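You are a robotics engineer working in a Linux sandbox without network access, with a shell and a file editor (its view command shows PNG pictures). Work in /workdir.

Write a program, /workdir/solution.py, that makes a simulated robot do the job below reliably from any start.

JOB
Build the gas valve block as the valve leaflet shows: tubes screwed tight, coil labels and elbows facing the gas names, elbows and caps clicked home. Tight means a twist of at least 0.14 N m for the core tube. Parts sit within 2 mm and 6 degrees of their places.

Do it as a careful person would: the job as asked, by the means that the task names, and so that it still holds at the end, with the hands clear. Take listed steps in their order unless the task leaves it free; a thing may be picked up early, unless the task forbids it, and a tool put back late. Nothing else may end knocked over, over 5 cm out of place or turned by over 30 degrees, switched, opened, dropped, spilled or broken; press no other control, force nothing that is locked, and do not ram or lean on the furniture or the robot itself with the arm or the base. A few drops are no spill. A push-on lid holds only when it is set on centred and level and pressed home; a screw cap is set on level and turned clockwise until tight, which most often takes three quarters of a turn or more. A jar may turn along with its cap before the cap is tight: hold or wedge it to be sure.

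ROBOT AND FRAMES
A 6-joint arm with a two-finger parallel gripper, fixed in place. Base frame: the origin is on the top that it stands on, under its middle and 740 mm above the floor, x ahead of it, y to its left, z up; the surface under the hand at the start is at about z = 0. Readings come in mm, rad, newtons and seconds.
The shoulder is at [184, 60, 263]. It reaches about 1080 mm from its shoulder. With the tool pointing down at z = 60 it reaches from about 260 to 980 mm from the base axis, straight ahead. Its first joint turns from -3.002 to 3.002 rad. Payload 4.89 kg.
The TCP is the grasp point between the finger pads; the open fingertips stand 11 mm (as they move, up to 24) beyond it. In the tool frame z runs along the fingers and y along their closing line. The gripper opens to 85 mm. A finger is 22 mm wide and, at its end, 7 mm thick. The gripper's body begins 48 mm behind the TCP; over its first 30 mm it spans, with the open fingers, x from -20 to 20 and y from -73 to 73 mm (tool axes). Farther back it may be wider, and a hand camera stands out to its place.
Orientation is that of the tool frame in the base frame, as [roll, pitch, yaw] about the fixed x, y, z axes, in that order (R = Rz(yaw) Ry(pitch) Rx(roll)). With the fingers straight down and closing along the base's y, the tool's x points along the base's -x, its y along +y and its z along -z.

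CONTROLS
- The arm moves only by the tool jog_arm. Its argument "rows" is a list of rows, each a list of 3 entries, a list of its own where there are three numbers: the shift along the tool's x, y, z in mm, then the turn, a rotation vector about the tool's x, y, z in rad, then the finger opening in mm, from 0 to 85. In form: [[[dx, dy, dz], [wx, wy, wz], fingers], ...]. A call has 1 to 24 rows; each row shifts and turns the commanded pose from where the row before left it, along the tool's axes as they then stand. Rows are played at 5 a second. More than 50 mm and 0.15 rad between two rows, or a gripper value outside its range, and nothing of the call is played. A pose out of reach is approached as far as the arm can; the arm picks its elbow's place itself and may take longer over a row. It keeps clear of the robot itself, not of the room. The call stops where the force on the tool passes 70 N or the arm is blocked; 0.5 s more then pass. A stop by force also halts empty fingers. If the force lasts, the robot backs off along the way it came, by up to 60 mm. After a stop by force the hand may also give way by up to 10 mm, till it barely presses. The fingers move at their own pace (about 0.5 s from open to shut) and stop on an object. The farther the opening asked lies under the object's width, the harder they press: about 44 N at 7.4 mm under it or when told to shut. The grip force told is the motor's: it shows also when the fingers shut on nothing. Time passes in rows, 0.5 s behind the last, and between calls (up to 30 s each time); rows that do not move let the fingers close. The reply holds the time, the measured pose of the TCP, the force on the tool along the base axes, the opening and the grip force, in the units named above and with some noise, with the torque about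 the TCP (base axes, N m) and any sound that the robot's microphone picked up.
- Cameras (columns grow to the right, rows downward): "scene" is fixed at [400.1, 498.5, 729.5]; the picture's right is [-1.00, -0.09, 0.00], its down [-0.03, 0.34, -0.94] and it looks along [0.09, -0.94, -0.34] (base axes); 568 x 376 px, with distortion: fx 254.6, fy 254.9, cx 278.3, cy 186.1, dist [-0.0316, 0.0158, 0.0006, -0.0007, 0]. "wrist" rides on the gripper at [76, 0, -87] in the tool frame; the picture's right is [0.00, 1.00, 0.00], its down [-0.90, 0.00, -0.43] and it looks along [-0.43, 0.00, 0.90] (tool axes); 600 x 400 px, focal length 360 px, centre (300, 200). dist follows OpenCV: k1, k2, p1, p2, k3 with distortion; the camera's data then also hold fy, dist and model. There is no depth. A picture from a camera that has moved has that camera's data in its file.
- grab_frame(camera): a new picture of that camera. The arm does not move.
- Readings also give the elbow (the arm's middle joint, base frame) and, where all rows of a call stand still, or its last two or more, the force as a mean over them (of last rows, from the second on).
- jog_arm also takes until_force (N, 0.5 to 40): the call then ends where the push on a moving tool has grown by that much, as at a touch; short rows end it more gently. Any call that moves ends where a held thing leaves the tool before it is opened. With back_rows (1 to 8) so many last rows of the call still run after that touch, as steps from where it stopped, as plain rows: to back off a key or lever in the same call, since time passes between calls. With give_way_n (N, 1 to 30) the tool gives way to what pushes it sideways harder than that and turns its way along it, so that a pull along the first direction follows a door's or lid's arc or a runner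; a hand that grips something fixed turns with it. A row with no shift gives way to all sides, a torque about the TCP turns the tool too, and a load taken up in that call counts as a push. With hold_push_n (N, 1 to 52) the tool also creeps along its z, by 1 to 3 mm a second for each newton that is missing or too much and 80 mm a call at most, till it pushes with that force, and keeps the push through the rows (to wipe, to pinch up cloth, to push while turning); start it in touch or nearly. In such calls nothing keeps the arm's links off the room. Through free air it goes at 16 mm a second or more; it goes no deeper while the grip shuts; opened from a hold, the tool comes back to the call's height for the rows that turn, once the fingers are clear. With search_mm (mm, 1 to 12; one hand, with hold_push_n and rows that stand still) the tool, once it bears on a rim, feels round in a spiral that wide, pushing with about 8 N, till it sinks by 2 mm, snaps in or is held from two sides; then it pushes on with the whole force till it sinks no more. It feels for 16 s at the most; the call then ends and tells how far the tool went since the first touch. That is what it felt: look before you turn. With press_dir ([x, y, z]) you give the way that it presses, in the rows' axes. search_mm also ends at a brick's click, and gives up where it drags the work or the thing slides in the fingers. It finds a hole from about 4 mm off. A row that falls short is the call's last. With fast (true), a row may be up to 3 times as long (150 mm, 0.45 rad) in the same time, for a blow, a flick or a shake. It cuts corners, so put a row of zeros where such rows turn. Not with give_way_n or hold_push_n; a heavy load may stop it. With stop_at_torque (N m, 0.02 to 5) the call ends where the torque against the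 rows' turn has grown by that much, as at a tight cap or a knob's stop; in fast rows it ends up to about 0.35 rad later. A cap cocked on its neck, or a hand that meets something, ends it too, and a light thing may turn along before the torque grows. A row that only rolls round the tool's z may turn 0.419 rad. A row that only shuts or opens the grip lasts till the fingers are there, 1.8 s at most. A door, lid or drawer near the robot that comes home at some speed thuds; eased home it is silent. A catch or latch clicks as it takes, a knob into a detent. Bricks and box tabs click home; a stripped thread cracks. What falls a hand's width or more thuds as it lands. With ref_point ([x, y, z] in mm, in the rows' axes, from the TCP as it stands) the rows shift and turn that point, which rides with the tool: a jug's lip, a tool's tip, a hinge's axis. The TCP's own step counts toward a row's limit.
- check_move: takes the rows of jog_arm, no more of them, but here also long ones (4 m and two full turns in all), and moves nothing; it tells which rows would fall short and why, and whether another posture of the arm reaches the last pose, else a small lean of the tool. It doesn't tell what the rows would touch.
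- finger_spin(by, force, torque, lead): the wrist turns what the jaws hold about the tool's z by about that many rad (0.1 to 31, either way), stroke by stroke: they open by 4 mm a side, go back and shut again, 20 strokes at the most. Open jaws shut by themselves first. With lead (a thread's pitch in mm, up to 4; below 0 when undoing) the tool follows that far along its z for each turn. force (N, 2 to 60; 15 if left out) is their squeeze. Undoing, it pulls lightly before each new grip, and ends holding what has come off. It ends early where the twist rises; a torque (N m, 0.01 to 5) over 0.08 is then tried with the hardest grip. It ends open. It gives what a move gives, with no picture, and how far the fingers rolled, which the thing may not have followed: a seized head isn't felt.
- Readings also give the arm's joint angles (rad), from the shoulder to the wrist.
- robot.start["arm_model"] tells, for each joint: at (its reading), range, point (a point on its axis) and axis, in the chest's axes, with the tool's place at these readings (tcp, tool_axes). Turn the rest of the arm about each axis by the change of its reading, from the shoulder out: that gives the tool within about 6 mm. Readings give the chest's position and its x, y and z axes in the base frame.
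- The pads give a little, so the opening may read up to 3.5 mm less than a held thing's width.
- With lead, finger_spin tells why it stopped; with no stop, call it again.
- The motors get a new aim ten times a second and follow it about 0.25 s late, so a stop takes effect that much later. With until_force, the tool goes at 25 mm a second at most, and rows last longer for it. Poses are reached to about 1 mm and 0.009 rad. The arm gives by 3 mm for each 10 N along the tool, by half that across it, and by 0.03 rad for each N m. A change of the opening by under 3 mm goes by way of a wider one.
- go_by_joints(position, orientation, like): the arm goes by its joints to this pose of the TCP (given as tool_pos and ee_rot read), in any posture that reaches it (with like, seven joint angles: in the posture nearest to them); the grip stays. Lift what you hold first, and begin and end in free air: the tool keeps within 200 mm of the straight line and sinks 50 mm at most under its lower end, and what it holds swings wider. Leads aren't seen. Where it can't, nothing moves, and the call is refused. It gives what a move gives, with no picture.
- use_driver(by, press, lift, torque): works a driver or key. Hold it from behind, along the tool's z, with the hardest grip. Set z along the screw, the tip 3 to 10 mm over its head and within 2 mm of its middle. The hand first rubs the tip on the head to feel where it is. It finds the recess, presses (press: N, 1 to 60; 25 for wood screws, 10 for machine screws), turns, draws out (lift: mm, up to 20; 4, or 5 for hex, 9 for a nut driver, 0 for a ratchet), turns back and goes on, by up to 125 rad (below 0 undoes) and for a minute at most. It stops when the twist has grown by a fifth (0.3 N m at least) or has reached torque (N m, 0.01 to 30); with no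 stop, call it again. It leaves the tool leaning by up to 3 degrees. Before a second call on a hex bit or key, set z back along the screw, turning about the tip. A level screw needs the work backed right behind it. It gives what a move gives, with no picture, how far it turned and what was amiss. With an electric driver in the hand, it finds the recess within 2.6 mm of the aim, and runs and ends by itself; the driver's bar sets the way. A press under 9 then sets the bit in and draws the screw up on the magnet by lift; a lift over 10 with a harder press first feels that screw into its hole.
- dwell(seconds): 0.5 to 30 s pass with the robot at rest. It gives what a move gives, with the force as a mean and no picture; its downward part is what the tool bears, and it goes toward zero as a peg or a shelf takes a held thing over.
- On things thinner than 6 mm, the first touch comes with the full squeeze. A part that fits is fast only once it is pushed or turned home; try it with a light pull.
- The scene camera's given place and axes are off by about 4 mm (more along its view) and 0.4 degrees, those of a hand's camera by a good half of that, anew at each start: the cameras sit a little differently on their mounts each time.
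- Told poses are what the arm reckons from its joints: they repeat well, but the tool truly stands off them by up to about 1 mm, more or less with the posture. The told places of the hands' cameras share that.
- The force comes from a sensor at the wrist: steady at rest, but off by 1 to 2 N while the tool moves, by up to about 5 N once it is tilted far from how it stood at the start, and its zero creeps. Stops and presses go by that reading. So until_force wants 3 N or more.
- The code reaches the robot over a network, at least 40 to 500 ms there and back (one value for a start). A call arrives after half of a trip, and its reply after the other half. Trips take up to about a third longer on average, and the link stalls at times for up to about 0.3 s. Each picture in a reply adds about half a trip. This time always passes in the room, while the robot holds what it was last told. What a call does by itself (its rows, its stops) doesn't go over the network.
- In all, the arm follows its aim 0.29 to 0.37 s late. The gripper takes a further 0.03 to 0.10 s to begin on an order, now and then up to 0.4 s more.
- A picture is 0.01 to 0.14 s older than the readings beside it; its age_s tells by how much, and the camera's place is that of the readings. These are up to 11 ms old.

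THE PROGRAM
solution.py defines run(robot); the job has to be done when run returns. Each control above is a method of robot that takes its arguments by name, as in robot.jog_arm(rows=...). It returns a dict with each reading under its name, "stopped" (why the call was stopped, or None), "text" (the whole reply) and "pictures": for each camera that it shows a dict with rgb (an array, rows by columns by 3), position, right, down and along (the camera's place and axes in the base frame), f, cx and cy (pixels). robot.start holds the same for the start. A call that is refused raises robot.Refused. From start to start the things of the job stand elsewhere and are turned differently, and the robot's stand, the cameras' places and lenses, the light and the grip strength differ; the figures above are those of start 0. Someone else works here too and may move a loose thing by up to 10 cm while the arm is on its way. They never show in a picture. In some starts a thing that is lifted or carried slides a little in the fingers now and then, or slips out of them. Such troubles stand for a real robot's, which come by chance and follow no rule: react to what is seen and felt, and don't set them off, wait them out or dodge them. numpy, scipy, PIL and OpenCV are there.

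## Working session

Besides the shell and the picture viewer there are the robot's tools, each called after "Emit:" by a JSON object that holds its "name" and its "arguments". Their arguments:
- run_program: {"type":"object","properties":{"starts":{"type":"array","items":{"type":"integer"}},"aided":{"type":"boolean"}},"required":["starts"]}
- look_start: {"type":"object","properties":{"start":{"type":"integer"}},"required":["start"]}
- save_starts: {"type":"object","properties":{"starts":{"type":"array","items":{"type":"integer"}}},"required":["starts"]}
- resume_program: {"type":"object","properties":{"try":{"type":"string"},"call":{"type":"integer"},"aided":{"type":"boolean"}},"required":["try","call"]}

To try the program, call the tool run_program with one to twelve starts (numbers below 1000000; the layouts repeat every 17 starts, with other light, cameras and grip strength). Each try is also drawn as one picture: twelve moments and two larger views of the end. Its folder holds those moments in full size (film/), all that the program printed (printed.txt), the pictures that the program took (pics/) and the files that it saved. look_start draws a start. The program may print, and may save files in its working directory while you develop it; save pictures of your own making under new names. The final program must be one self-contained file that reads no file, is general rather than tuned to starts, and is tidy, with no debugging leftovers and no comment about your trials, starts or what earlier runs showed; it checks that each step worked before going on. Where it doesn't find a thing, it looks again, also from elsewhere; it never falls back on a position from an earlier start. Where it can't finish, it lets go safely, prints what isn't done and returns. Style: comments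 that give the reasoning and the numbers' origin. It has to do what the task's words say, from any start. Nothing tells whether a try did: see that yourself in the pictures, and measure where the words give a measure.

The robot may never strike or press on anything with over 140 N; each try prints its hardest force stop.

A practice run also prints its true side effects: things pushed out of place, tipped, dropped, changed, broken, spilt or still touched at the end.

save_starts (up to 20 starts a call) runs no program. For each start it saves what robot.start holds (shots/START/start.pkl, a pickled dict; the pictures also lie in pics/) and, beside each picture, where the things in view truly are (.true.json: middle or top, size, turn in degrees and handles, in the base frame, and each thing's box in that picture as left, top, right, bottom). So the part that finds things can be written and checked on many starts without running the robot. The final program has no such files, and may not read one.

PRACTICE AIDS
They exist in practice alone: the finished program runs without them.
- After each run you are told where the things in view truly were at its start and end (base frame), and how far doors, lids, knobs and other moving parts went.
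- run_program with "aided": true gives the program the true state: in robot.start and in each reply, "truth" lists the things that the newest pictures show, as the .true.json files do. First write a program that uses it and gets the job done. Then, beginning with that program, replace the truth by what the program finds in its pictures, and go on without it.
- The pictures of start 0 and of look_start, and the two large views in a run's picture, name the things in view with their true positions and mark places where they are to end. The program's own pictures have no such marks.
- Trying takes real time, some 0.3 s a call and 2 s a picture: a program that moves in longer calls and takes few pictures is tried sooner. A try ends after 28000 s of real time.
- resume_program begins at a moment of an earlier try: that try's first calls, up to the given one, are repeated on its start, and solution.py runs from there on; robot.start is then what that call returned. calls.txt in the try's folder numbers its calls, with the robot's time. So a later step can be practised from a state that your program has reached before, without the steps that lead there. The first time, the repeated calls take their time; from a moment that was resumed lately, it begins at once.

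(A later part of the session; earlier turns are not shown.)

```bash
cd /workdir && ls && wc -l src/*.py && cat dev/build.py && cat src/s1_geom.py src/s2_shapes.py
```

```text
dev
pics
runs
shots
solution.py
src
start0
v
  131 src/s1_geom.py
  182 src/s2_shapes.py
   86 src/s3_things.py
  297 src/s4_vision.py
  190 src/s5_world.py
  403 src/s6_plan.py
  104 src/s7_arm.py
  343 src/s8_job.py
 1736 total
import sys,glob,os
def source(extra=()):
    return '\n\n'.join(open(f).read().rstrip('\n')+'\n' for f in sorted(glob.glob('/workdir/src/s*.py'))+list(extra))
def load(g,extra=()):
    open('/workdir/dev/_all.py','w').write(source(extra))
    exec(compile(source(extra),'/workdir/dev/_all.py','exec'),g)
if __name__=='__main__':
    open('/workdir/solution.py','w').write(source(sys.argv[1:]))
import itertools
from collections import namedtuple
from functools import lru_cache

import cv2
import numpy as np
from scipy import ndimage
from scipy.spatial.transform import Rotation

# ---------------------------------------------------------------------------------------------
# Poses (4 x 4 matrices, mm) and the arm's kinematics
# ---------------------------------------------------------------------------------------------

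UP = np.array([0., 0., 1.])


def pose(turn=np.eye(3), at=(0, 0, 0)):
    T = np.eye(4)
    T[:3, :3], T[:3, 3] = turn, at
    return T


def shift(x=0., y=0., z=0.):
    return pose(at=(x, y, z))


def spin(axis, degrees):
    """A turn about the x (0), y (1) or z (2) axis."""
    T = np.eye(4)
    i, j = (axis + 1) % 3, (axis + 2) % 3
    T[i, i] = T[j, j] = np.cos(np.radians(degrees))
    T[j, i] = np.sin(np.radians(degrees))
    T[i, j] = -T[j, i]
    return T


def inverse(T):
    return pose(T[:3, :3].T, -T[:3, :3].T @ T[:3, 3])


def apply(T, points):
    return np.asarray(points, float) @ T[:3, :3].T + T[:3, 3]


def unit(v):
    return v / (np.linalg.norm(v, axis=-1, keepdims=True) + 1e-12)


def cross(a, b):
    """For single vectors, where numpy's own is slow."""
    return np.array([a[1] * b[2] - a[2] * b[1], a[2] * b[0] - a[0] * b[2], a[0] * b[1] - a[1] * b[0]])


def turn_between(A, B):
    """The rotation vector that takes pose A's axes to pose B's, in A's axes."""
    return Rotation.from_matrix(A[:3, :3].T @ B[:3, :3]).as_rotvec()


def nudged(T, step):
    """T shifted by step[:3] and turned by step[3:], both in its own axes."""
    return T @ pose(Rotation.from_rotvec(step[3:]).as_matrix(), step[:3])


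def apart(A, B):
    return np.linalg.norm(A[:3, 3] - B[:3, 3])


def tilt(axis):
    """The angle in degrees between a unit vector and the vertical."""
    return np.degrees(np.arccos(np.clip(axis[2], -1, 1)))


# Link lengths and joint ranges as robot.start["arm_model"] gives them; the ranges are cut by 0.1 rad,
# and the elbow's by more, since a stretched arm follows a straight line badly.
SHOULDER = np.array([60., 0., 263.])
UPPER_ARM, FOREARM, SIDEWAYS, WRIST, HAND = 425., 392., 134., 100., 242.
JOINTS_LOW = np.array([-2.87, -1.56, 0.25, -1.05, 0.35, -2.95])
JOINTS_HIGH = np.array([2.87, 1.85, 2.76, 4.66, 2.79, 2.95])


def arm_axes(q1):
    """The level directions along and across the arm's plane."""
    return np.array([np.cos(q1), np.sin(q1), 0.]), np.array([-np.sin(q1), np.cos(q1), 0.])


def joints_for(tool):
    """The six joint angles for a tool pose, elbow up as at the start; None if out of reach."""
    ahead = tool[:3, 2]
    wrist = tool[:3, 3] - HAND * ahead - SHOULDER
    radius = np.hypot(wrist[0], wrist[1])
    if radius < SIDEWAYS + 25:
        return None
    q1 = np.arctan2(wrist[1], wrist[0]) - np.arcsin(SIDEWAYS / radius)
    along, across = arm_axes(q1)
    link = unit(cross(ahead, across))
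    x, z = (wrist - WRIST * link) @ along, wrist[2] - WRIST * link[2]
    bend = (x * x + z * z - UPPER_ARM ** 2 - FOREARM ** 2) / (2 * UPPER_ARM * FOREARM)
    if abs(bend) > 1:
        return None
    q3 = np.arccos(bend)
    q2 = np.arctan2(x, z) - np.arctan2(FOREARM * np.sin(q3), UPPER_ARM + FOREARM * bend)
    q4 = q2 + q3 + np.arctan2(link[2], link @ along)
    q5 = np.arccos(np.clip(ahead @ across, -1, 1))
    q = np.array([q1, q2, q3, q4, q5, np.arctan2(tool[:3, 1] @ link, -tool[:3, 0] @ link)])
    return q if (q > JOINTS_LOW).all() and (q < JOINTS_HIGH).all() else None


def arm_at(q):
    """The tool pose for joint angles q, and the links as (one end, other end, radius)."""
    along, across = arm_axes(q[0])
    elbow = SHOULDER + UPPER_ARM * (np.sin(q[1]) * along + np.cos(q[1]) * UP)
    knuckle = elbow + FOREARM * (np.sin(q[1] + q[2]) * along + np.cos(q[1] + q[2]) * UP)
    link = np.cos(q[3] - q[1] - q[2]) * along + np.sin(q[3] - q[1] - q[2]) * UP
    ahead = np.cos(q[4]) * across + np.sin(q[4]) * cross(across, link)
    wrist = knuckle + SIDEWAYS * across + WRIST * link
    x = -link * np.cos(q[5]) - cross(ahead, link) * np.sin(q[5])
    tool = pose(np.c_[x, cross(ahead, x), ahead], wrist + HAND * ahead)
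    links = [(SHOULDER + 138 * across, elbow + 138 * across, 72), (elbow + 138 * across, elbow, 72),
             (elbow, knuckle, 55), (knuckle - 20 * across, knuckle + SIDEWAYS * across, 52),
             (wrist - 130 * link, wrist, 52), (wrist - 30 * ahead, wrist + 90 * ahead, 48)]
    return tool, links


# The hand camera's pose on the tool, from the robot's description (x right, y down, z ahead).
CAMERA = pose(np.array([[0, 1, 0], [-.9026, 0, -.4305], [-.4305, 0, .9026]]).T, (76, 0, -87))


def view_pose(target, distance, azimuth, slant, roll=0):
    """The tool pose that has the camera look at target from an azimuth, slant degrees off the vertical."""
    camera = pose(at=target) @ spin(2, azimuth - 90) @ spin(0, -slant) @ shift(z=distance) @ spin(0, 180)
    return camera @ spin(2, roll) @ inverse(CAMERA)
# ---------------------------------------------------------------------------------------------
# Solids. A shape is a tuple of them; it serves both to find a thing in pictures and to keep clear of it.
# ---------------------------------------------------------------------------------------------

class Box:
    WAYS = np.repeat(np.eye(3), 4, 0)
    CORNERS = np.array([np.roll([0., a, b], k) for k in range(3) for a in (-1, 1) for b in (-1, 1)])

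    def __init__(self, low, high, colour='', bevel=0.):
        self.low, self.high = np.array(low, float), np.array(high, float)
        self.middle, self.half = (self.low + self.high) / 2, (self.high - self.low) / 2
        self.colour, self.bevel = colour, bevel

    def distance(self, points):
        out = np.abs(points - self.middle) - (self.half - self.bevel)
        return np.linalg.norm(np.maximum(out, 0), axis=-1) + np.minimum(out.max(-1), 0) - self.bevel

    def surface(self, step):
        grid = np.stack(np.meshgrid(*[np.linspace(-1, 1, 2 + int(2 * h / step)) for h in self.half]), -1)
        grid = grid.reshape(-1, 3)
        return self.middle + self.half * grid[np.abs(grid).max(1) == 1]

    def edges(self, eye, step):
        """Points on the edges and the edges' directions."""
        cores = self.middle + self.CORNERS * (self.half - self.bevel)
        # A rounded edge shows its outline where one face is seen, and its crest where both are.
        out = unit(np.cross(self.WAYS, eye - cores))
        out *= np.sign((out * self.CORNERS).sum(1, keepdims=True))
        out = np.where((out * self.CORNERS).min(1, keepdims=True) < 0, unit(self.CORNERS), out)
        halves = self.WAYS @ self.half - 1.5 * self.bevel
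        counts = (2 * halves / step + .3).astype(int)
        edge = np.repeat(np.arange(12), counts)
        along = ((np.arange(len(edge)) - (np.cumsum(counts) - counts)[edge] + .5) / counts[edge] * 2 - 1) * halves[edge]
        return (cores + self.bevel * out)[edge] + along[:, None] * self.WAYS[edge], self.WAYS[edge]


class Round:
    """A cylinder along the x (0), y (1) or z (2) axis, with chamfered ends."""

    def __init__(self, radius, start, end, colour='', chamfers=(0, 0), at=(0, 0, 0), axis=2):
        self.radius, self.start, self.end, self.colour, self.chamfers = radius, start, end, colour, chamfers
        self.at = np.array(at, float)
        self.a, self.u, self.v = np.roll(np.eye(3), -axis, 0)
        self.low = self.at + start * self.a - radius * (self.u + self.v)
        self.high = self.at + end * self.a + radius * (self.u + self.v)
        self.rings = {(radius, start + chamfers[0]), (radius, end - chamfers[1]),
                      (radius - chamfers[0], start), (radius - chamfers[1], end)}

    def distance(self, points):
        local = points - self.at
        z, out = local @ self.a, np.hypot(local @ self.u, local @ self.v) - self.radius
        beyond = np.maximum(self.start - z, z - self.end)
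        plain = np.hypot(np.maximum(out, 0), np.maximum(beyond, 0)) + np.minimum(np.maximum(out, beyond), 0)
        slope = out + np.maximum(self.start + self.chamfers[0] - z, z - self.end + self.chamfers[1])
        return np.maximum(plain, slope * np.sqrt(.5))

    def ring(self, radius, z, step):
        angles = np.linspace(0, 2 * np.pi, max(8, int(2 * np.pi * radius / step)), endpoint=False)[:, None]
        cos, sin = np.cos(angles), np.sin(angles)
        return self.at + z * self.a + radius * (cos * self.u + sin * self.v), cos * self.v - sin * self.u

    def surface(self, step):
        heights = np.linspace(self.start, self.end, 2 + int((self.end - self.start) / step))
        rings = [(self.radius, z) for z in heights]
        rings += itertools.product(np.arange(self.radius - step, 0, -step), (self.start, self.end))
        return np.vstack([self.ring(radius, z, step)[0] for radius, z in rings])

    def edges(self, eye, step):
        """Points on the rims and on the outline as seen from eye, and the edges' directions."""
        points, ways = map(list, zip(*[self.ring(radius, z, step) for radius, z in sorted(self.rings)]))
        x, y = (eye - self.at) @ self.u, (eye - self.at) @ self.v
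        start, length = self.start + self.chamfers[0], self.end - self.start - sum(self.chamfers)
        if np.hypot(x, y) > self.radius and length > 1:
            count = max(1, int(length / step))
            line = self.at + np.outer(start + length * (np.arange(count) + .5) / count, self.a)
            for angle in np.arctan2(y, x) + np.array([-1, 1]) * np.arccos(self.radius / np.hypot(x, y)):
                points.append(line + self.radius * (np.cos(angle) * self.u + np.sin(angle) * self.v))
                ways.append(np.tile(self.a, (count, 1)))
        return np.vstack(points), np.vstack(ways)


class Tent:
    """A leaflet card that leans back from its foot at y = 0; all behind its face counts as solid."""
    LEAN = 27.

    def __init__(self, left, right):
        self.low, self.high = np.array([left, 0., 0.]), np.array([right, 200., 267.])
        self.box = Box(self.low, self.high)

    def distance(self, points):
        return np.maximum(self.box.distance(points), points @ -spin(0, -self.LEAN)[:3, 1])


class Ground:
    """A grid over the bench in the block's frame. Its covered cells make a solid: unknown things that
    count as 90 mm tall, and as tall as the leaflet along the back of the bench."""
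    CELL = 2.
    X, Y = np.meshgrid(np.arange(-700, 760, CELL), np.arange(-420, 400, CELL))
    low, high = np.array([-700., -420., 0.]), np.array([760., 400., 270.])

    def __init__(self, covered):
        self.maps = [(self.CELL * (ndimage.distance_transform_edt(~cells) - 1), height)
                     for cells, height in ((covered, 90), (covered & (self.Y > 150), 270)) if cells.any()]

    @classmethod
    def points(cls, frame, height=0.):
        return apply(frame, np.dstack([cls.X, cls.Y, np.full(cls.X.shape, height)]))

    def distance(self, points):
        cells = np.rint((points[..., :2] - self.low[:2]) / self.CELL).astype(int)
        i, j = cells[..., 1].clip(0, self.X.shape[0] - 1), cells[..., 0].clip(0, self.X.shape[1] - 1)
        return np.min([np.maximum(flat[i, j], points[..., 2] - height) for flat, height in self.maps]
                      + [np.full(i.shape, 999.)], 0)


def distance_to(shape, points):
    return np.min([solid.distance(points) for solid in shape], 0)


@lru_cache(None)
def surface_of(shape, step=4.):
    points = np.vstack([solid.surface(step) for solid in shape])
    return points[distance_to(shape, points) > -.5]


def fingertip(opening):
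    """How far the fingertips stand beyond the TCP: they swing on 57.5 mm links, from 11 mm when open."""
    return np.sqrt(57.5 ** 2 - (opening / 2 - 5.7) ** 2) - 33


PAD_HALF = 11.  # half a finger's width
HAND_BODY = (Box((-20, -45, -105), (20, 45, -48)), Round(40, -150, -78), Box((-56, -20, -128), (-30, 20, -88)),
             Box((54, -22, -112), (98, 22, -65)), Box((30, -10, -135), (80, 10, -95)))


@lru_cache(None)
def finger_shape(opening):
    """Pads, finger backs and links, as measured in pictures of the gripper; the pads come first."""
    y, tip = opening / 2, fingertip(opening)
    # Half the width, how far out, and from where to where along the tool.
    boxes = ((PAD_HALF, y + 7.5, tip - 38, tip), (9, y + 15, tip - 40, tip - 10), (9, y + 21, tip - 45, tip - 24),
             (9, y + 27, tip - 50, tip - 35), (20, y + 15, -50, tip - 37), (14.5, y + 32, -50, tip - 44),
             (14.5, 44 + .7 * y, -50, tip - 53), (14.5, 56 + .4 * y, -105, -48))
    return tuple(Box((-half, min(side * y, side * out), back), (half, max(side * y, side * out), front))
                 for half, out, back, front in boxes for side in (-1, 1))


@lru_cache(None)
def hand_balls(opening):
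    """The hand's surface as points, each with a margin that grows with the doubt about that part's size."""
    fingers = finger_shape(opening)
    groups = [(surface_of(fingers[:4], 4.), 0.), (surface_of(fingers[4:], 8.), .5), (surface_of(HAND_BODY, 10.), 4.)]
    return np.vstack([p for p, _ in groups]), np.concatenate([np.full(len(p), margin) for p, margin in groups])


class Body:
    """A shape at a pose."""

    def __init__(self, shape, at):
        self.shape, self.pose = shape, at
        low, high = np.min([s.low for s in shape], 0), np.max([s.high for s in shape], 0)
        self.hull = Box(low, high)

    def local(self, points):
        return (points - self.pose[:3, 3]) @ self.pose[:3, :3]

    def distance(self, points):
        return distance_to(self.shape, self.local(points))

    def holds(self, points):
        """Which of the points lie inside."""
        local = self.local(points)
        inside = (np.abs(local - self.hull.middle) < self.hull.half).all(-1)
        if inside.any():
            inside[inside] = distance_to(self.shape, local[inside]) < -.12
        return inside

    def gap(self, points, radii, enough):
        """The least distance to balls of these radii, or enough if it is more."""
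        local = self.local(points)
        near = (np.abs(local - self.hull.middle) - self.hull.half).max(1) - radii < enough
        return min(enough, (distance_to(self.shape, local[near]) - radii[near]).min()) if near.any() else enough
```

```bash
cd /workdir && cat src/s3_things.py src/s4_vision.py
```

```text
# ---------------------------------------------------------------------------------------------
# The things of the job. Sizes are those of the parts, measured in hand-camera pictures.
# The block's frame: origin on the bench under the middle of its top, x from the green to the blue
# station, y away from the gas names. Each part's frame stands as it does when it is fitted.
# ---------------------------------------------------------------------------------------------

STATIONS = {'green': -66., 'red': 0., 'blue': 66.}
BLOCK_TOP, PORT_Y, BORE_Y = 43., -22., 20.
BLOCK = (Box((-102, -42, 0), (102, 42, BLOCK_TOP)), Box((-120, -56, 0), (120, 60, 8)),
         *(Round(5.5, 8, 13, at=(x, y, 0)) for x in (-111, 111) for y in (-26, 30)))
BLOCK_MARKS = (Box((-102, -42, BLOCK_TOP - .01), (102, 42, BLOCK_TOP)),
               *(Round(radius, BLOCK_TOP, BLOCK_TOP, at=(x, y, 0))
                 for x in STATIONS.values() for radius, y in ((12.9, PORT_Y), (10.15, BORE_Y))))
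PLUNGER_RACK = (Box((-80, -90, 0), (80, 90, 19)),)
COIL_RACK = (Box((-90, -75, 0), (90, 75, 5)),
             *(Round(radius, 5, top, at=(x, -44, 0)) for x in (-62, 0, 62) for radius, top in ((8, 11.5), (3.7, 16))))
LEAFLET = (Tent(-211, 211),)
LEAFLET_FACE = (Box((-210, 0, 0), (210, .1, 297)),)


class Kind:
    """A sort of part: its shape, the colour that gives it away, the ways it can lie on a level top, and
    the turns after which it looks much the same."""

    def __init__(self, name, shape, colour, rests, twins, is_round=False):
        self.name, self.shape, self.colour, self.twins, self.is_round = name, shape, colour, twins, is_round
        self.skin = surface_of(shape, 1.2)
        self.colours = np.array([solid.colour for solid in shape])[
            np.argmin([solid.distance(self.skin) - .001 * k for k, solid in enumerate(shape)], 0)]
        self.middle = self.skin[self.colours == colour].mean(0)
        self.rests = [self.laid(turn) for turn in rests]

    def laid(self, turn):
        """The pose with these axes that stands on z = 0 with its middle over the origin."""
        x, y, _ = turn[:3, :3] @ self.middle
        return pose(turn[:3, :3], (-x, -y, -(self.skin @ turn[2, :3]).min()))


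def elbow_kind(colour):
    """The origin is where the hose's axis (along -y) meets the stem's (along -z)."""
    shape = (Round(3.9, -23, -9, 'steel'), Round(7, -22, -7, colour, axis=1), Round(7.5, -24.5, -22, 'dark', axis=1),
             Box((-8, -8, -10), (8, 8, 8), colour, 1.5))
    rests = [spin(1, 90), spin(1, -90), spin(0, 37), spin(0, -90), spin(0, 90), spin(0, 180)]
    return Kind(colour + ' elbow', shape, colour, rests, [spin(1, angle) for angle in (90, 180, 270)])


PLUNGER = Kind('plunger', (Round(5.95, 1.7, 40, 'steel', (0, 1.3)), Round(5.7, 0, 1.7, 'dark')), 'steel',
               [pose(), spin(0, 90), spin(0, 180)], [shift(z=40) @ spin(0, 180)], True)
TUBE = Kind('core tube', (Round(9.3, 0, 6.8, 'yellow'), Round(14.05, 6.8, 18.6, 'yellow'),
                          Round(8.5, 18.6, 51.7, 'steel', (0, 1.3)), Round(4.5, 51.7, 60, 'steel', (0, 1)),
                          Round(6.3, 0, 0, 'hole')), 'yellow', [pose(), spin(0, 99.5)], [], True)
CAP = Kind('cap', (Round(11.1, 0, 12.5, 'yellow', (0, 1.3)), Round(5, 0, 0, 'hole')), 'yellow',
           [pose(), spin(0, 90), spin(0, 180)], [shift(z=12.5) @ spin(0, 180)], True)
COIL = Kind('coil', (Box((-16, -18, 0), (16, 18, 34), 'dark', 1.5), Box((-10.5, 17, 5), (10.5, 21, 29), 'dark'),
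                     *(Box((x - .6, 21, 14.5), (x + .6, 29, 20.5), 'yellow') for x in (-6.9, 0, 6.9)),
                     Box((-12, -18.05, 8.5), (12, -18, 25.5), 'light'), Round(9.5, 0, 0, 'hole'), Round(9.5, 34, 34, 'hole')),
            'dark', [pose(), spin(1, 180), spin(1, 90), spin(1, -90), spin(0, 90), spin(0, -53), spin(0, -127)],
            [shift(z=17) @ pose(turn) @ shift(z=-17) for turn in Rotation.create_group('O').as_matrix()])
OVERTURNED = shift(z=17) @ spin(1, 180) @ shift(z=-17)  # a coil is the same this way up, but for its print
ELBOWS = {colour: elbow_kind(colour) for colour in STATIONS}
STOCK = {COIL: 3, **{kind: 1 for kind in ELBOWS.values()}, TUBE: 3, CAP: 3, PLUNGER: 3}


class Part(Body):
    """A part at a pose, with the score and the shares of its edges and colour that the pictures bore out."""

    def __init__(self, kind, at, score=0., edges=0., colour=0.):
        super().__init__(kind.shape, at)
        self.kind, self.score, self.edges, self.colour = kind, score, edges, colour
        self.clicked = False

    @property
    def plausible(self):
        return self.edges > .52 and self.colour > .1

    @property
    def middle(self):
        return apply(self.pose, self.hull.middle)

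    def overlaps(self, other):
        return other.distance(apply(self.pose, surface_of(self.shape))).min() < -2.5


# The robot's own foot in the base frame: a raised plate, the camera mast and the first joint's housing.
STAND = Body((Box((-120, -215, 65), (152, 130, 97)), Round(36, 0, 1200, at=(-82, -166, 0)),
              Round(80, 0, 330, at=(60, 0, 0))), pose())
# ---------------------------------------------------------------------------------------------
# Pictures, and fitting shapes to them
# ---------------------------------------------------------------------------------------------

def ramp(x, low, high):
    return np.clip((x - low) / (high - low), 0, 1)


def blur(image, sigma):
    return cv2.GaussianBlur(image, (0, 0), sigma)


def sample(image, pixels):
    """The image's values at an array of pixels (two leading axes); zero outside."""
    if not pixels.size:
        return np.zeros(pixels.shape[:2] + image.shape[2:])
    return cv2.remap(image, pixels.astype(np.float32), None, cv2.INTER_LINEAR)


class Picture:
    def __init__(self, frame):
        self.told = self.pose = pose(np.c_[frame['right'], frame['down'], frame['along']], frame['position'])
        self.focal = np.array([frame['f'], frame.get('fy', frame['f'])])
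        self.centre = np.array([frame['cx'], frame['cy']]) - .5
        self.distortion = frame.get('dist')
        # Brightness, red over green and blue over green, as logarithms: shadows change only the first.
        logs = np.log(blur(frame['rgb'].astype(np.float32), .7) + 10)
        self.tones = np.dstack([logs.mean(2), logs[..., 0] - logs[..., 1], logs[..., 2] - logs[..., 1]])
        self.size = np.array(logs.shape[1::-1])

    @property
    def eye(self):
        return self.pose[:3, 3]

    def project(self, points):
        local = (points - self.eye) @ self.pose[:3, :3]
        flat = local[..., :2] / np.maximum(local[..., 2:], 1e-2)
        if self.distortion is not None:
            r2 = np.minimum((flat * flat).sum(-1, keepdims=True), 4)
            flat = flat * (1 + self.distortion[0] * r2 + self.distortion[1] * r2 * r2)
        return np.clip(flat * self.focal + self.centre, -9e3, 9e3)

    def silhouette(self, solids, at, grow):
        """A mask of where these solids show, grown by some mm."""
        mask = np.zeros(self.size[::-1], np.uint8)
        for solid in solids:
            points = surface_of((solid,), 20.)
            points = apply(at, points + grow * np.sign(points - points.mean(0)))
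            points = points[(points - self.eye) @ self.pose[:3, 2] > 8]
            if len(points) > 2:
                cv2.fillConvexPoly(mask, cv2.convexHull(np.rint(self.project(points)).astype(np.int32)), 1)
        return mask > 0

    def woody(self):
        """Pixels in the range of colours that the bench has under any of the lights."""
        return (abs(self.tones[..., 1] - .2) < .16) & (abs(self.tones[..., 2] + .36) < .17)


class Look(Picture):
    """A hand-camera picture with its colour and edge maps. Colours are taken relative to the bench's wood."""

    def __init__(self, frame, tool, opening, wood=None, correction=np.zeros(6)):
        super().__init__(frame)
        self.tool, self.pose = tool, nudged(self.told, correction)
        self.clear = ~self.silhouette(finger_shape(round(opening)), tool, 0.) & ~self.silhouette(STAND.shape, pose(), 2.)
        self.clear[[0, -1]] = self.clear[:, [0, -1]] = False
        woody = self.woody() & self.clear
        own = np.median(self.tones[woody if woody.mean() > .03 else self.clear], 0)
        self.wood = own if wood is None else np.r_[own[0], wood[1:]]
        level, a, b = np.moveaxis(self.tones - self.wood.astype(np.float32), 2, 0)
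        # Relative to wood, (a, b) is about (-.16, .27) for anything grey, (0, -.6) for the caps, (0, -.35) for
        # brass, and (.6, .15), (-.8, -.2), (-.5, .75) for the red, green and blue elbows.
        red, green, blue = ramp(a - .3 * np.abs(b), .12, .3), ramp(np.minimum(-a - .6 * b, -a), .15, .4), ramp(b, .38, .55)
        plain = (1 - red) * (1 - green) * (1 - blue)
        grey = ramp(b, .06, .18) * plain
        dark = ramp(-level, .25, .55) * ramp(b, -.05, .1) * plain
        maps = {'red': red, 'green': green, 'blue': blue, 'yellow': ramp(-b, .08, .25) * plain, 'dark': dark,
                'steel': grey * ramp(level, -.9, -.5), 'light': ramp(level, -.8, -.4) * plain,
                'hole': ramp(-level, .2, .7), 'wood': 1 - ramp(np.hypot(a, b), .09, .17)}
        self.maps = {colour: shown * self.clear for colour, shown in maps.items()}
        # Edges as doubled angles, so that the channels add up whatever their sign.
        channels = self.tones * np.float32([1, 2, 1.2])
        dx, dy = (cv2.Sobel(channels, cv2.CV_32F, i, 1 - i, scale=1 / 8) for i in (1, 0))
        self.edges = np.dstack([(dx * dx - dy * dy).sum(2), 2 * (dx * dy).sum(2)])
        sharp = self.edges * (self.clear / ((dx * dx + dy * dy).sum(2) + np.float32(FAINT_EDGE ** 2)))[..., None]
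        # A coarse search steps by 2 mm, so it gets the edges' directions blurred by half of that.
        soft = blur(sharp, self.focal[0] / max(self.eye[2], 100))
        self.directions = [edges.reshape(-1, 2) for edges in (sharp, soft * self.clear[..., None])]

    def normals(self, points, ways):
        """The pixels of points on edges, and the edges' normals there."""
        pixels = self.project(points)
        along = unit(self.project(points + .1 * ways) - pixels)
        return pixels, along[:, ::-1] * [-1, 1]

    def index(self, pixels):
        pixels = np.clip(np.rint(pixels), 0, self.size - 1).astype(int)
        return pixels[..., 1] * self.size[0] + pixels[..., 0]

    def match(self, points, ways, reach):
        """For points on edges: how far (px) the picture's edge lies across each, with what weight, and
        how that distance changes as the point moves."""
        pixels, normals = self.normals(points, ways)
        steps = np.linspace(-2.5, 2.5, 21) * reach
        edges = sample(self.edges, pixels[:, None] + normals[:, None] * steps[:, None])
        strength = np.maximum((edges * doubled(normals)[:, None]).sum(2), 0)
        peak = strength.max(1) + 1e-12
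        votes = (strength / peak[:, None]) ** 1.5 * np.exp(-.5 * (steps / reach) ** 2)
        offsets = votes @ steps / (votes.sum(1) + 1e-9)
        weights = peak / (peak + FAINT_EDGE ** 2) * self.clear.ravel()[self.index(pixels)] / (1 + (offsets / reach) ** 2)
        local = (points - self.eye) @ self.pose[:3, :3]
        slopes = np.c_[normals, -(normals * local[:, :2]).sum(1) / local[:, 2]] * self.focal[0] / local[:, 2:]
        return offsets, weights, slopes @ self.pose[:3, :3].T


FAINT_EDGE = .015  # change of the logarithms per pixel; grain and wood figure stay under a third of it
EDGE_STEP, PATCH = 1.5, 2.5  # mm between a model's edge points and between its colour points


def doubled(normals):
    x, y = normals.T
    return np.float32([x * x - y * y, 2 * x * y]).T


def unhidden(bodies, points, eye):
    """Which points are seen from eye past these bodies."""
    depths = np.array([.6, 1.2, 2.2, 3.5, 5, 7, 10, 13, 17, 21, 26, 32, 39, 47, 56, 66, 78])
    rays = points[:, None] + unit(eye - points)[:, None] * depths[:, None]
    return ~np.any([body.holds(rays).any(1) for body in bodies] + [np.zeros(len(points), bool)], 0)


@lru_cache(8192)
def edges_from(shape, eye):
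    """The edge points of a shape that are seen from eye, about evenly spaced in the picture, and their
    directions; all in the shape's frame."""
    points, ways = map(np.vstack, zip(*[solid.edges(np.array(eye), EDGE_STEP) for solid in shape]))
    lengths = np.linalg.norm(np.cross(ways, unit(eye - points)), axis=1)
    kept = np.diff(np.floor(np.cumsum(lengths)), prepend=0) > 0
    points, ways = points[kept], ways[kept]
    seen = unhidden([Body(shape, pose())], points, eye)
    return points[seen], ways[seen]


@lru_cache(8192)
def patches_from(kind, eye):
    """Evenly spread points of a part's skin as seen from eye, in its own frame, and their colours."""
    ray = unit(np.array(eye) - kind.middle)
    side = unit(cross(ray, np.eye(3)[np.argmin(np.abs(ray))]))
    flat = kind.skin @ np.c_[side, cross(ray, side)] / PATCH
    cells = np.rint(flat)
    near = np.nonzero(np.linalg.norm(flat - cells, axis=1) < .38)[0]
    near = near[np.argsort(-kind.skin[near] @ ray)]
    front = near[np.unique(cells[near] @ [1, 999], return_index=True)[1]]
    return kind.skin[front], kind.colours[front]


def eye_of(at, look, coarse):
    """The camera's place in a thing's frame, rounded so that the views of it can be used again."""
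    eye = apply(inverse(at), look.eye)
    return tuple(unit(np.rint(unit(eye - [0, 0, 15]) * 5)) * 260 + [0, 0, 15] if coarse else np.rint(eye / 4) * 4)


def outline(shape, at, look, others=(), coarse=False):
    """The edge points of a shape that a look shows past the other bodies, and their directions."""
    points, ways = edges_from(shape, eye_of(at, look, coarse))
    seen = unhidden(others, apply(at, points), look.eye) if others else slice(None)
    return points[seen], ways[seen]


# How much of its colour a point must show to speak for the part, and what the point then counts. Steel
# mirrors the wood, so little is asked of it; holes may show anything that lies behind them.
COLOUR_RULES = {'steel': (.25, .5), 'hole': (.4, .7), 'light': (.5, 1.)}


def rate(kind, at, looks, others=(), shifts=np.zeros((1, 3)), coarse=False):
    """How well a part at this pose, moved by each shift, explains the looks.

    Returns the scores (matched edge and colour points less unmatched ones, per look), and the shares
    of matched edges and of the part's telling colour."""
    sums = np.zeros((5, len(shifts)))
    middle = apply(at, kind.middle)
    for look in looks:
        moves = np.rint(look.project(middle + shifts) - look.project(middle)).astype(int) @ [[1], [look.size[0]]]
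        points, ways = outline(kind.shape, at, look, others, coarse)
        pixels, normals = look.normals(apply(at, points), ways @ at[:3, :3].T)
        index = look.index(pixels) + moves
        agree = look.directions[coarse].take(index, 0, mode='clip').reshape(len(shifts), -1) @ doubled(normals).ravel()
        count = look.clear.take(index, mode='clip').sum(1)
        sums[:3] += agree - .25 * count, agree, count
        patches, colours = patches_from(kind, eye_of(at, look, coarse))
        patches = apply(at, patches)
        seen = unhidden(others, patches, look.eye) if others else True
        index = look.index(look.project(patches))
        for colour in {solid.colour for solid in kind.shape}:
            own = index[(colours == colour) & seen] + moves
            shown, count = (image.take(own, mode='clip').sum(1) for image in (look.maps[colour], look.clear))
            least, worth = COLOUR_RULES.get(colour, (.5, 1.))
            sums[0] += worth * (shown - least * count)
            if colour == kind.colour:
                sums[3:] += shown, count
    return sums[0] / len(looks), sums[1] / (sums[2] + 1), sums[3] / (sums[4] + 1)


LEVEL = np.eye(6)[[0, 1, 5]]  # the motions of a thing that lies on a level top: x, y and yaw
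FREE = np.eye(6)


def fit(shape, at, looks, motions=LEVEL, others=(), reaches=(3, 2, 2, 1.4, 1.4, 1, 1, 1), coarse=False):
    """Moves a shape by the given motions (rows of shift and turn, base axes) till its edges lie on the looks'."""
    for k, reach in enumerate(reaches):
        if k % 4 == 0:
            outlines = [outline(shape, at, look, others, coarse) for look in looks]
        pivot = apply(at, (shape[0].low + shape[0].high) / 2)
        # The damping stands for a doubt of 1 mm and 0.1 rad per step against about a pixel per point.
        normal, push = motions @ np.diag([1, 1, 1, 100, 100, 100.]) @ motions.T, np.zeros(len(motions))
        for look, (points, ways) in zip(looks, outlines):
            points = apply(at, points)
            offsets, weights, slopes = look.match(points, ways @ at[:3, :3].T, reach)
            rows = np.c_[slopes, np.cross(points - pivot, slopes)] @ motions.T
            normal += rows.T @ (rows * weights[:, None])
            push += rows.T @ (weights * offsets)
        step = 1.3 * np.linalg.solve(normal, push) @ motions
        at = pose(Rotation.from_rotvec(step[3:]).as_matrix(), pivot + step[:3]) @ shift(*-pivot) @ at
    return at


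def matched(shape, at, look, others=()):
    """The share of a shape's edges in view that lie on edges of the look."""
    points, ways = outline(shape, at, look, others)
    points = apply(at, points)
    weights = look.match(points, ways @ at[:3, :3].T, 1.5)[1]
    return weights.sum() / (look.clear.ravel()[look.index(look.project(points))].sum() + 1)


def label_reading(at, looks):
    """Above zero if the coil's "24 V" reads upright, below if upside down, zero if no look shows it.

    The space before the V lies 2.5 mm right of the label's middle, and the 4 as far to the left."""
    x, z = np.meshgrid(np.linspace(1.6, 3.4, 4), np.linspace(14, 20, 7))
    reading = 0.
    for look in looks:
        ray = apply(inverse(at), look.eye) - (0, -18, 17)
        space, four, blank = (look.project(apply(at, np.dstack([side * x, 0 * x - 18, height])))
                              for side, height in ((1, z), (-1, z), (2, 0 * z + 11)))
        if -ray[1] > .3 * np.linalg.norm(ray) and sample(look.maps['light'], blank).mean() > .7:
            reading += (sample(look.tones, space) - sample(look.tones, four))[..., 0].mean()
    return reading


def spot_block(picture, cell=4.):
    """The block's rough pose from a green, a red and a blue disc in a row at its height, and how clear that is."""
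    x, y = np.meshgrid(np.arange(-700, 1100, cell), np.arange(-1000, 1000, cell))
    logs = np.dstack([picture.tones[..., 0] * 0, picture.tones[..., 1], picture.tones[..., 2]])
    purity = np.dstack([logs[..., k] - np.delete(logs, k, 2).max(2) for k in range(3)])
    plan = blur(sample(purity, picture.project(np.dstack([x, y, np.full(x.shape, BLOCK_TOP)]))), 4 / cell)

    def seen(k, at, dx, dy):
        move = -apply(at, (dx, dy, 0)) / cell
        return cv2.warpAffine(plan[..., k], np.float32([[1, 0, move[0]], [0, 1, move[1]]]), x.shape[::-1])

    best = (-np.inf, None)
    for yaw in range(0, 360, 4):
        turn = spin(2, yaw)
        score = np.min([seen(k, turn, along, 0) - np.max([seen(k, turn, along + dx, dy).clip(0) for dx, dy in
                                                          ((33, 0), (-33, 0), (0, 30))], 0)
                        for k, along in enumerate(STATIONS.values())], 0)
        i = np.unravel_index(score.argmax(), score.shape)
        if score[i] > best[0]:
            best = (score[i], shift(x[i], y[i]) @ turn @ shift(y=-PORT_Y))
    return best


def calibrate(block, looks):
    """Fits the block's top and the camera's true seat on the hand to looks from several sides and heights.

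    Returns the block's pose, the correction to the camera's told pose, and the share of matched edges."""
    correction = np.zeros(6)
    for reach in (4, 4, 3, 3, 2, 2, 1.5, 1.5) + (1,) * 10:
        # The block stands at z = 0 within half a millimetre; the camera's told seat is good to a few
        # millimetres and 0.004 rad. The weights allow for errors that all points share.
        prior = np.r_[0, 0, 300, 0, [.5] * 3, [3e5] * 3]
        normal, push = np.diag(prior + 1), -prior * np.r_[block[:3, 3], 0, correction]
        for look in looks:
            points, ways = outline(BLOCK_MARKS, block, look)
            points = apply(block, points)
            offsets, weights, slopes = look.match(points, ways @ block[:3, :3].T, reach)
            axes = look.pose[:3, :3]
            rows = np.c_[slopes, np.cross(points - block[:3, 3], slopes)[:, 2],
                         -slopes @ axes, -np.cross(points - look.eye, slopes) @ axes]
            normal += rows.T @ (rows * weights[:, None])
            push += rows.T @ (weights * offsets)
        step = 1.2 * np.linalg.solve(normal, push)
        block = shift(*step[:3]) @ block @ spin(2, np.degrees(step[3]))
        correction = correction + step[4:]
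        for look in looks:
            look.pose = nudged(look.told, correction)
    return block, correction, np.mean([matched(BLOCK_MARKS, block, look) for look in looks])
```

```bash
cd /workdir && cat src/s5_world.py src/s7_arm.py
```

```text
# ---------------------------------------------------------------------------------------------
# What the robot knows of the bench, and how it finds it in pictures
# ---------------------------------------------------------------------------------------------

def bench_cover(block, looks, height):
    """A plan of what is not wood (+0.5), wood (-0.5) or unseen (0) at a height.

    On the bench itself one look that shows wood is proof enough; higher up the looks are averaged."""
    points = Ground.points(block, height)
    pixels = [look.project(points) for look in looks]
    seen = np.array([sample(look.clear.astype(np.float32), p) > .99 for look, p in zip(looks, pixels)])
    wood = np.array([sample(look.maps['wood'], p) for look, p in zip(looks, pixels)]) * seen
    return np.float32((.5 - (wood.sum(0) / seen.sum(0).clip(1) if height else wood.max(0))) * seen.any(0))


def find_rectangle(cover, size, low, high):
    """The pose in the plan of the rectangle, with its middle between low and high, that stands out best."""
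    best = (-np.inf, None)
    for yaw in np.arange(-30, 31, 1.5):
        points = Ground.points(spin(2, yaw))[..., :2]
        turned = sample(cover, (points - Ground.low[:2]) / Ground.CELL)
        inner, whole, outer = (cv2.boxFilter(turned, -1, [int((side + band) / Ground.CELL) | 1 for side in size],
                                             normalize=False) for band in (-16, 0, 16))
        score = (2 * whole - inner - outer) * ((points > low) & (points < high)).all(2)
        i = np.unravel_index(score.argmax(), score.shape)
        if score[i] > best[0]:
            best = (score[i], spin(2, yaw) @ shift(Ground.X[i], Ground.Y[i]))
    return best[1]


def spots(look, kind):
    """The rays through the blobs of a kind's colour and size in a look, with their strengths."""
    size = (7 if kind is COIL else 3.5) * look.focal[0] / look.eye[2] / 2
    shown = cv2.resize(look.maps[kind.colour], None, fx=.5, fy=.5, interpolation=cv2.INTER_AREA)
    response = blur(shown, size) - .7 * blur(shown, 4 * size)
    peaks = (response == ndimage.maximum_filter(response, int(6 * size))) & (response > (.15 if kind is PLUNGER else .35))
    rows, columns = np.nonzero(peaks)
    flat = (2 * np.c_[columns, rows] + .5 - look.centre) / look.focal
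    return zip(response[rows, columns], unit(np.c_[flat, np.ones(len(flat))] @ look.pose[:3, :3].T))


SHIFTS = np.array([(x, y, 0) for x in np.arange(-8, 9, 2.) for y in np.arange(-8, 9, 2.)])


class World:
    def __init__(self, block):
        self.block = Body(BLOCK, block)
        self.racks, self.loose, self.fitted = [], [], []
        # Till it has been surveyed, all that may stand on the bench is one lump, with the leaflets behind it.
        self.wall = Body((Box((-2000, 370, 0), (2000, 900, 2000)), Box((-1100, 150, 0), (-680, 400, 500))), block)
        self.furniture = [Body((Box((-600, -320, 0), (1200, 250, 100)),), block),
                          Body((Tent(-320, 1000),), block @ shift(y=130))]

    def bodies(self, but=None):
        return [body for body in (self.block, self.wall, *self.racks, *self.furniture, *self.loose, *self.fitted)
                if body is not but]

    def around(self, point, but=None, within=70):
        """The things near a point; by default those that may hide some of a part there."""
        return [body for body in (self.block, *self.racks, *self.loose, *self.fitted)
                if body is not but and body.hull.distance(body.local(point)) < within]

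    def move_block(self, at):
        for part in self.fitted:
            part.pose = at @ inverse(self.block.pose) @ part.pose
        self.block.pose = at

    def map_bench(self, looks):
        """Finds the racks beside the block, the leaflet behind it, and what else covers the bench."""
        block = self.block.pose
        covers = {height: bench_cover(block, looks, height) for height in (0, 5, 19)}
        self.racks = []
        for shape, low, high in ((PLUNGER_RACK, (-450, -200), (-150, 200)), (COIL_RACK, (150, -200), (420, 200))):
            at = block @ find_rectangle(covers[shape[0].high[2]], 2 * shape[0].half[:2], low, high)
            self.racks.append(Body(shape, fit(shape[:1], at, [look for look in looks if apart(look.pose, at) < 550])))
        foot = block @ find_rectangle(covers[0], (420, 190), (-250, 150), (250, 400)) @ shift(y=-95)
        face = fit(LEAFLET_FACE, foot @ spin(0, -Tent.LEAN), [look for look in looks if apart(look.pose, foot) < 550])
        leaflet = Body(LEAFLET, face @ spin(0, Tent.LEAN) @ shift(y=-2))
        points = Ground.points(block, 1.)
        covered = ndimage.binary_closing(covers[0] > .1, iterations=6) | (covers[0] == 0) & (Ground.Y > 150)
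        for body in (self.block, leaflet, *self.racks):
            covered &= body.hull.distance(body.local(points)) > 10
        # No part is 60 mm across, so what is wider than that is something else.
        covered = cv2.morphologyEx(covered.astype(np.uint8), cv2.MORPH_OPEN, np.ones((30, 30), np.uint8)) > 0
        self.furniture = [leaflet, Body((Ground(covered),), block)]

    def in_sight(self, point, eye):
        ray = point + np.outer(np.arange(25, np.linalg.norm(eye - point), 8), unit(eye - point))
        return not any(body.holds(ray).any() for body in (STAND, self.block, self.furniture[0]))

    def showing(self, point, looks, most=4):
        """The nearest of the looks that show a point."""
        star = point + 10 * np.r_[np.eye(3), -np.eye(3)]
        clear = [look for look in looks if look.clear.ravel()[look.index(look.project(star))].all()
                 and self.in_sight(point, look.eye)]
        return sorted(clear, key=lambda look: np.linalg.norm(look.eye - point))[:most]

    def floors(self, point):
        """The heights of the level tops on which a part at this place could stand; on the plunger rack
        also that of a tube's foot in one of its holes."""
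        heights, lowest = [0.], 0.
        for body in (self.block, *self.racks):
            for top in (solid for solid in body.shape if isinstance(solid, Box)):
                beyond = (np.abs(body.local(point) - top.middle) - top.half)[:2].max()
                heights += [top.high[2]] * int(beyond < 8)
                lowest = max(lowest, top.high[2] * (beyond < -8))
        return [height for height in heights if height >= lowest] + [19 - 6.8] * int(lowest == 19)

    def settle(self, kind, at, looks, but=None):
        """The part fitted from this pose: lying as it does, or any way if that explains the looks clearly better."""
        others = self.around(apply(at, kind.middle), but)
        poses = [fit(kind.shape, at, looks, LEVEL, others)]
        if len(looks) > 1:
            poses.append(fit(kind.shape, poses[0], looks, FREE, others, (4, 3, 3, 2, 2, 2, 1.4, 1.4, 1, 1, 1, 1)))
        poses = [at @ OVERTURNED if kind is COIL and label_reading(at, looks) < -.1 else at for at in poses]
        parts = [Part(kind, at, *np.ravel(rate(kind, at, looks, others))) for at in poses]
        return parts[-1] if parts[-1].score > parts[0].score + .1 * abs(parts[0].score) + 2 else parts[0]

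    def search(self, kind, eye, ray, looks):
        """The best of all the ways in which a part of this kind could lie on a ray."""
        def point_at(height):
            return eye + ray * (height - eye[2]) / ray[2]

        floors = [floor for floor in (0, 5, 8, 19 - 6.8, 19, BLOCK_TOP) if floor in self.floors(point_at(floor + 12))]
        views = self.showing(point_at(min(floors) + 15), looks) if floors else []
        tries = []
        for rest, floor in itertools.product(kind.rests, floors if views else ()):
            x, y, _ = point_at(floor + apply(rest, kind.middle)[2])
            poses = [shift(x, y, floor) @ spin(2, yaw) @ rest
                     for yaw in range(0, 360, 360 if kind.is_round and abs(rest[2, 2]) > .99 else 15)]
            scores = np.array([rate(kind, at, views[:3], (), SHIFTS, True)[0] for at in poses])
            best = scores.max(1)
            tries += [(best[k], shift(*SHIFTS[scores[k].argmax()]) @ poses[k])
                      for k in np.nonzero((best >= np.roll(best, 1)) & (best >= np.roll(best, -1)))[0]]
        tries = sorted(tries, key=lambda entry: -entry[0])[:10]
        poses = [fit(kind.shape, at, views, reaches=(3, 2, 2, 1.4), coarse=True)
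                 for score, at in tries if score > .6 * tries[0][0] + 3]
        part = self.best_of(kind, poses, views)
        return part and self.best_of(kind, [part.pose] + [part.pose @ twin for twin in kind.twins], views)

    def best_of(self, kind, poses, looks, but=None):
        poses = sorted(poses, key=lambda at: -rate(kind, at, looks)[0][0])[:3]
        # Parts are laid out standing, so the other ways of lying need a little more proof.
        return max((self.settle(kind, at, looks, but) for at in poses), default=None,
                   key=lambda part: part.score * (1.04 if part.pose[2, 2] > .9 else 1))

    def recheck(self, looks, parts):
        """Refits those of these loose parts that the looks show. Any no longer there are forgotten and returned."""
        gone = []
        for part in list(parts):
            views = [look for look in self.showing(part.middle, looks)
                     if unhidden(self.around(part.middle, part), part.middle[None], look.eye)[0]]
            seen = self.settle(part.kind, part.pose, views, part) if views else part
            if seen.plausible and apart(seen.pose, part.pose) < 6:
                part.pose = seen.pose
            else:
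                self.loose.remove(part)
                gone.append(part)
        return gone

    def lacking(self, kind):
        return STOCK[kind] - sum(part.kind is kind for part in self.loose + self.fitted)

    def find_missing(self, looks, thorough=False):
        """Searches the looks for the kinds of which too few are known; on the block only if thorough."""
        for kind in STOCK:
            lacking = self.lacking(kind)
            blobs = [(*blob, look) for look in looks for blob in spots(look, kind)] if lacking > 0 else []
            # The block bears all the colours, and the racks are as grey as steel.
            misleading = [] if thorough else [self.block] + self.racks * (kind is PLUNGER)
            found, sure, tried = [], [], []
            for _, ray, look in sorted(blobs, key=lambda blob: -blob[0]):
                path = look.eye + np.outer(np.arange(110, -1, -3) - look.eye[2], ray / ray[2])
                x, y = self.block.local(path[-1])[:2]
                if (abs(x) > 570 or not -400 < y < 330 or self.furniture[1].distance(path[-1:])[0] < 3
                        or any(body.distance(path).min() < 3 for body in (self.furniture[0], *misleading,
                                                                          *self.loose, *self.fitted, *sure))
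                        or any(np.linalg.norm(path - point, axis=1).min() < 8 for point in tried)):
                    continue
                tried.append(path[-5])
                part = self.search(kind, look.eye, ray, looks)
                if part and part.plausible:
                    found.append(part)
                    sure += [part] * int(part.edges > .6)
                if len(sure) >= lacking:
                    break
            for part in sorted(found, key=lambda part: -part.edges - .2 * part.colour):
                if lacking > 0 and not any(part.overlaps(other) for other in self.loose + self.fitted):
                    self.loose.append(part)
                    lacking -= 1
# ---------------------------------------------------------------------------------------------
# Moving the arm
# ---------------------------------------------------------------------------------------------

class Mishap(Exception):
    """A step did not go as planned."""


MOST_ROWS = 24
TOUCH = 6.  # N: clear of the force reading's error while moving, and too little to shift a part in the fingers


class Arm:
    def __init__(self, robot):
        self.robot, self.reading = robot, robot.start
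        self.aim, self.opening = self.tool, 85.
        self.held, self.held_width, self.clicked = None, 0., False

    @property
    def tool(self):
        return pose(Rotation.from_euler('xyz', self.reading['ee_rot']).as_matrix(), self.reading['tool_pos'])

    @property
    def width(self):
        return max(0., self.reading['width'])

    def rows(self, poses):
        return [[apply(inverse(a), b[:3, 3]).tolist(), turn_between(a, b).tolist(), float(self.opening)]
                for a, b in zip([self.aim, *poses], poses)]

    def call(self, control, **arguments):
        """Runs one of the robot's controls and returns why it stopped, if it did."""
        try:
            self.reading = control(**arguments)
        except self.robot.Refused as refusal:
            raise Mishap(f'a move was refused: {refusal}')
        self.aim, heard = self.tool, str(self.reading.get('heard'))
        if 'snap' in heard or 'pop' in heard:
            self.clicked = heard.rfind('snap') > heard.rfind('pop')
        if self.held and (self.width < self.held_width - 5 or 'left the tool' in str(self.reading['stopped'])):
            self.held = None
            raise Mishap('the part slipped out')
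        return self.reading['stopped']

    def follow(self, poses, **options):
        """Plays the poses as rows and returns why it stopped, if it did."""
        for first in range(0, len(poses), MOST_ROWS):
            some = poses[first:first + MOST_ROWS]
            stopped = self.call(self.robot.jog_arm, rows=self.rows(some), **options)
            if stopped:
                return stopped
            self.aim = some[-1]
        return None

    def move(self, poses, **options):
        stopped = self.follow(poses, **options)
        if stopped:
            raise Mishap(f'a move was stopped: {stopped}')

    def slide(self, goal, step=20., force=TOUCH):
        """Goes straight to a pose, or till it touches something, and returns how far short it ends."""
        self.follow(line(self.aim, goal, step, .05), until_force=force)
        return apart(self.tool, goal)

    def settle_at(self, goal):
        """Ends a move in free air. Stops leave the commanded pose a little off the one kept here, so the
        last step is reckoned from the measured pose."""
        self.aim = self.tool
        self.move(line(self.aim, goal, 20.) + [goal] * 2)

    def fingers(self, opening):
        self.opening = opening
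        self.move([self.aim] * 2)

    def can_follow(self, poses):
        some = poses[::-int(np.ceil(len(poses) / MOST_ROWS))][::-1]
        try:
            return 'would fall short' not in self.robot.check_move(rows=self.rows(some))
        except self.robot.Refused:
            return False

    def travel(self, bodies, goal, opening=None):
        """Goes round the bodies to a pose, with the narrower of the old and the new opening on the way."""
        width = self.width if self.held else min(self.opening, opening)
        for path in itertools.islice(routes(bodies, self.aim, goal, width, self.held), 8):
            if self.can_follow(path):
                self.opening = 0. if self.held else width
                self.move(path)
                self.opening = 0. if self.held else opening
                self.settle_at(goal)
                return True
        return False

    def feel(self):
        """Feels round for the hole, pressing straight down."""
        self.follow([self.aim] * 3, hold_push_n=10, search_mm=3, press_dir=(-self.tool[2, :3]).tolist())
        self.aim = self.tool

    def press(self, force):
        """Presses down till it clicks or bears this force; the arm gives by up to 0.3 mm a newton."""
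        self.slide(shift(z=-4 - .3 * force) @ self.aim, 1.5, force)

    def back_off(self, distance=HOVER):
        self.slide(self.aim @ shift(z=-distance), force=15)
```

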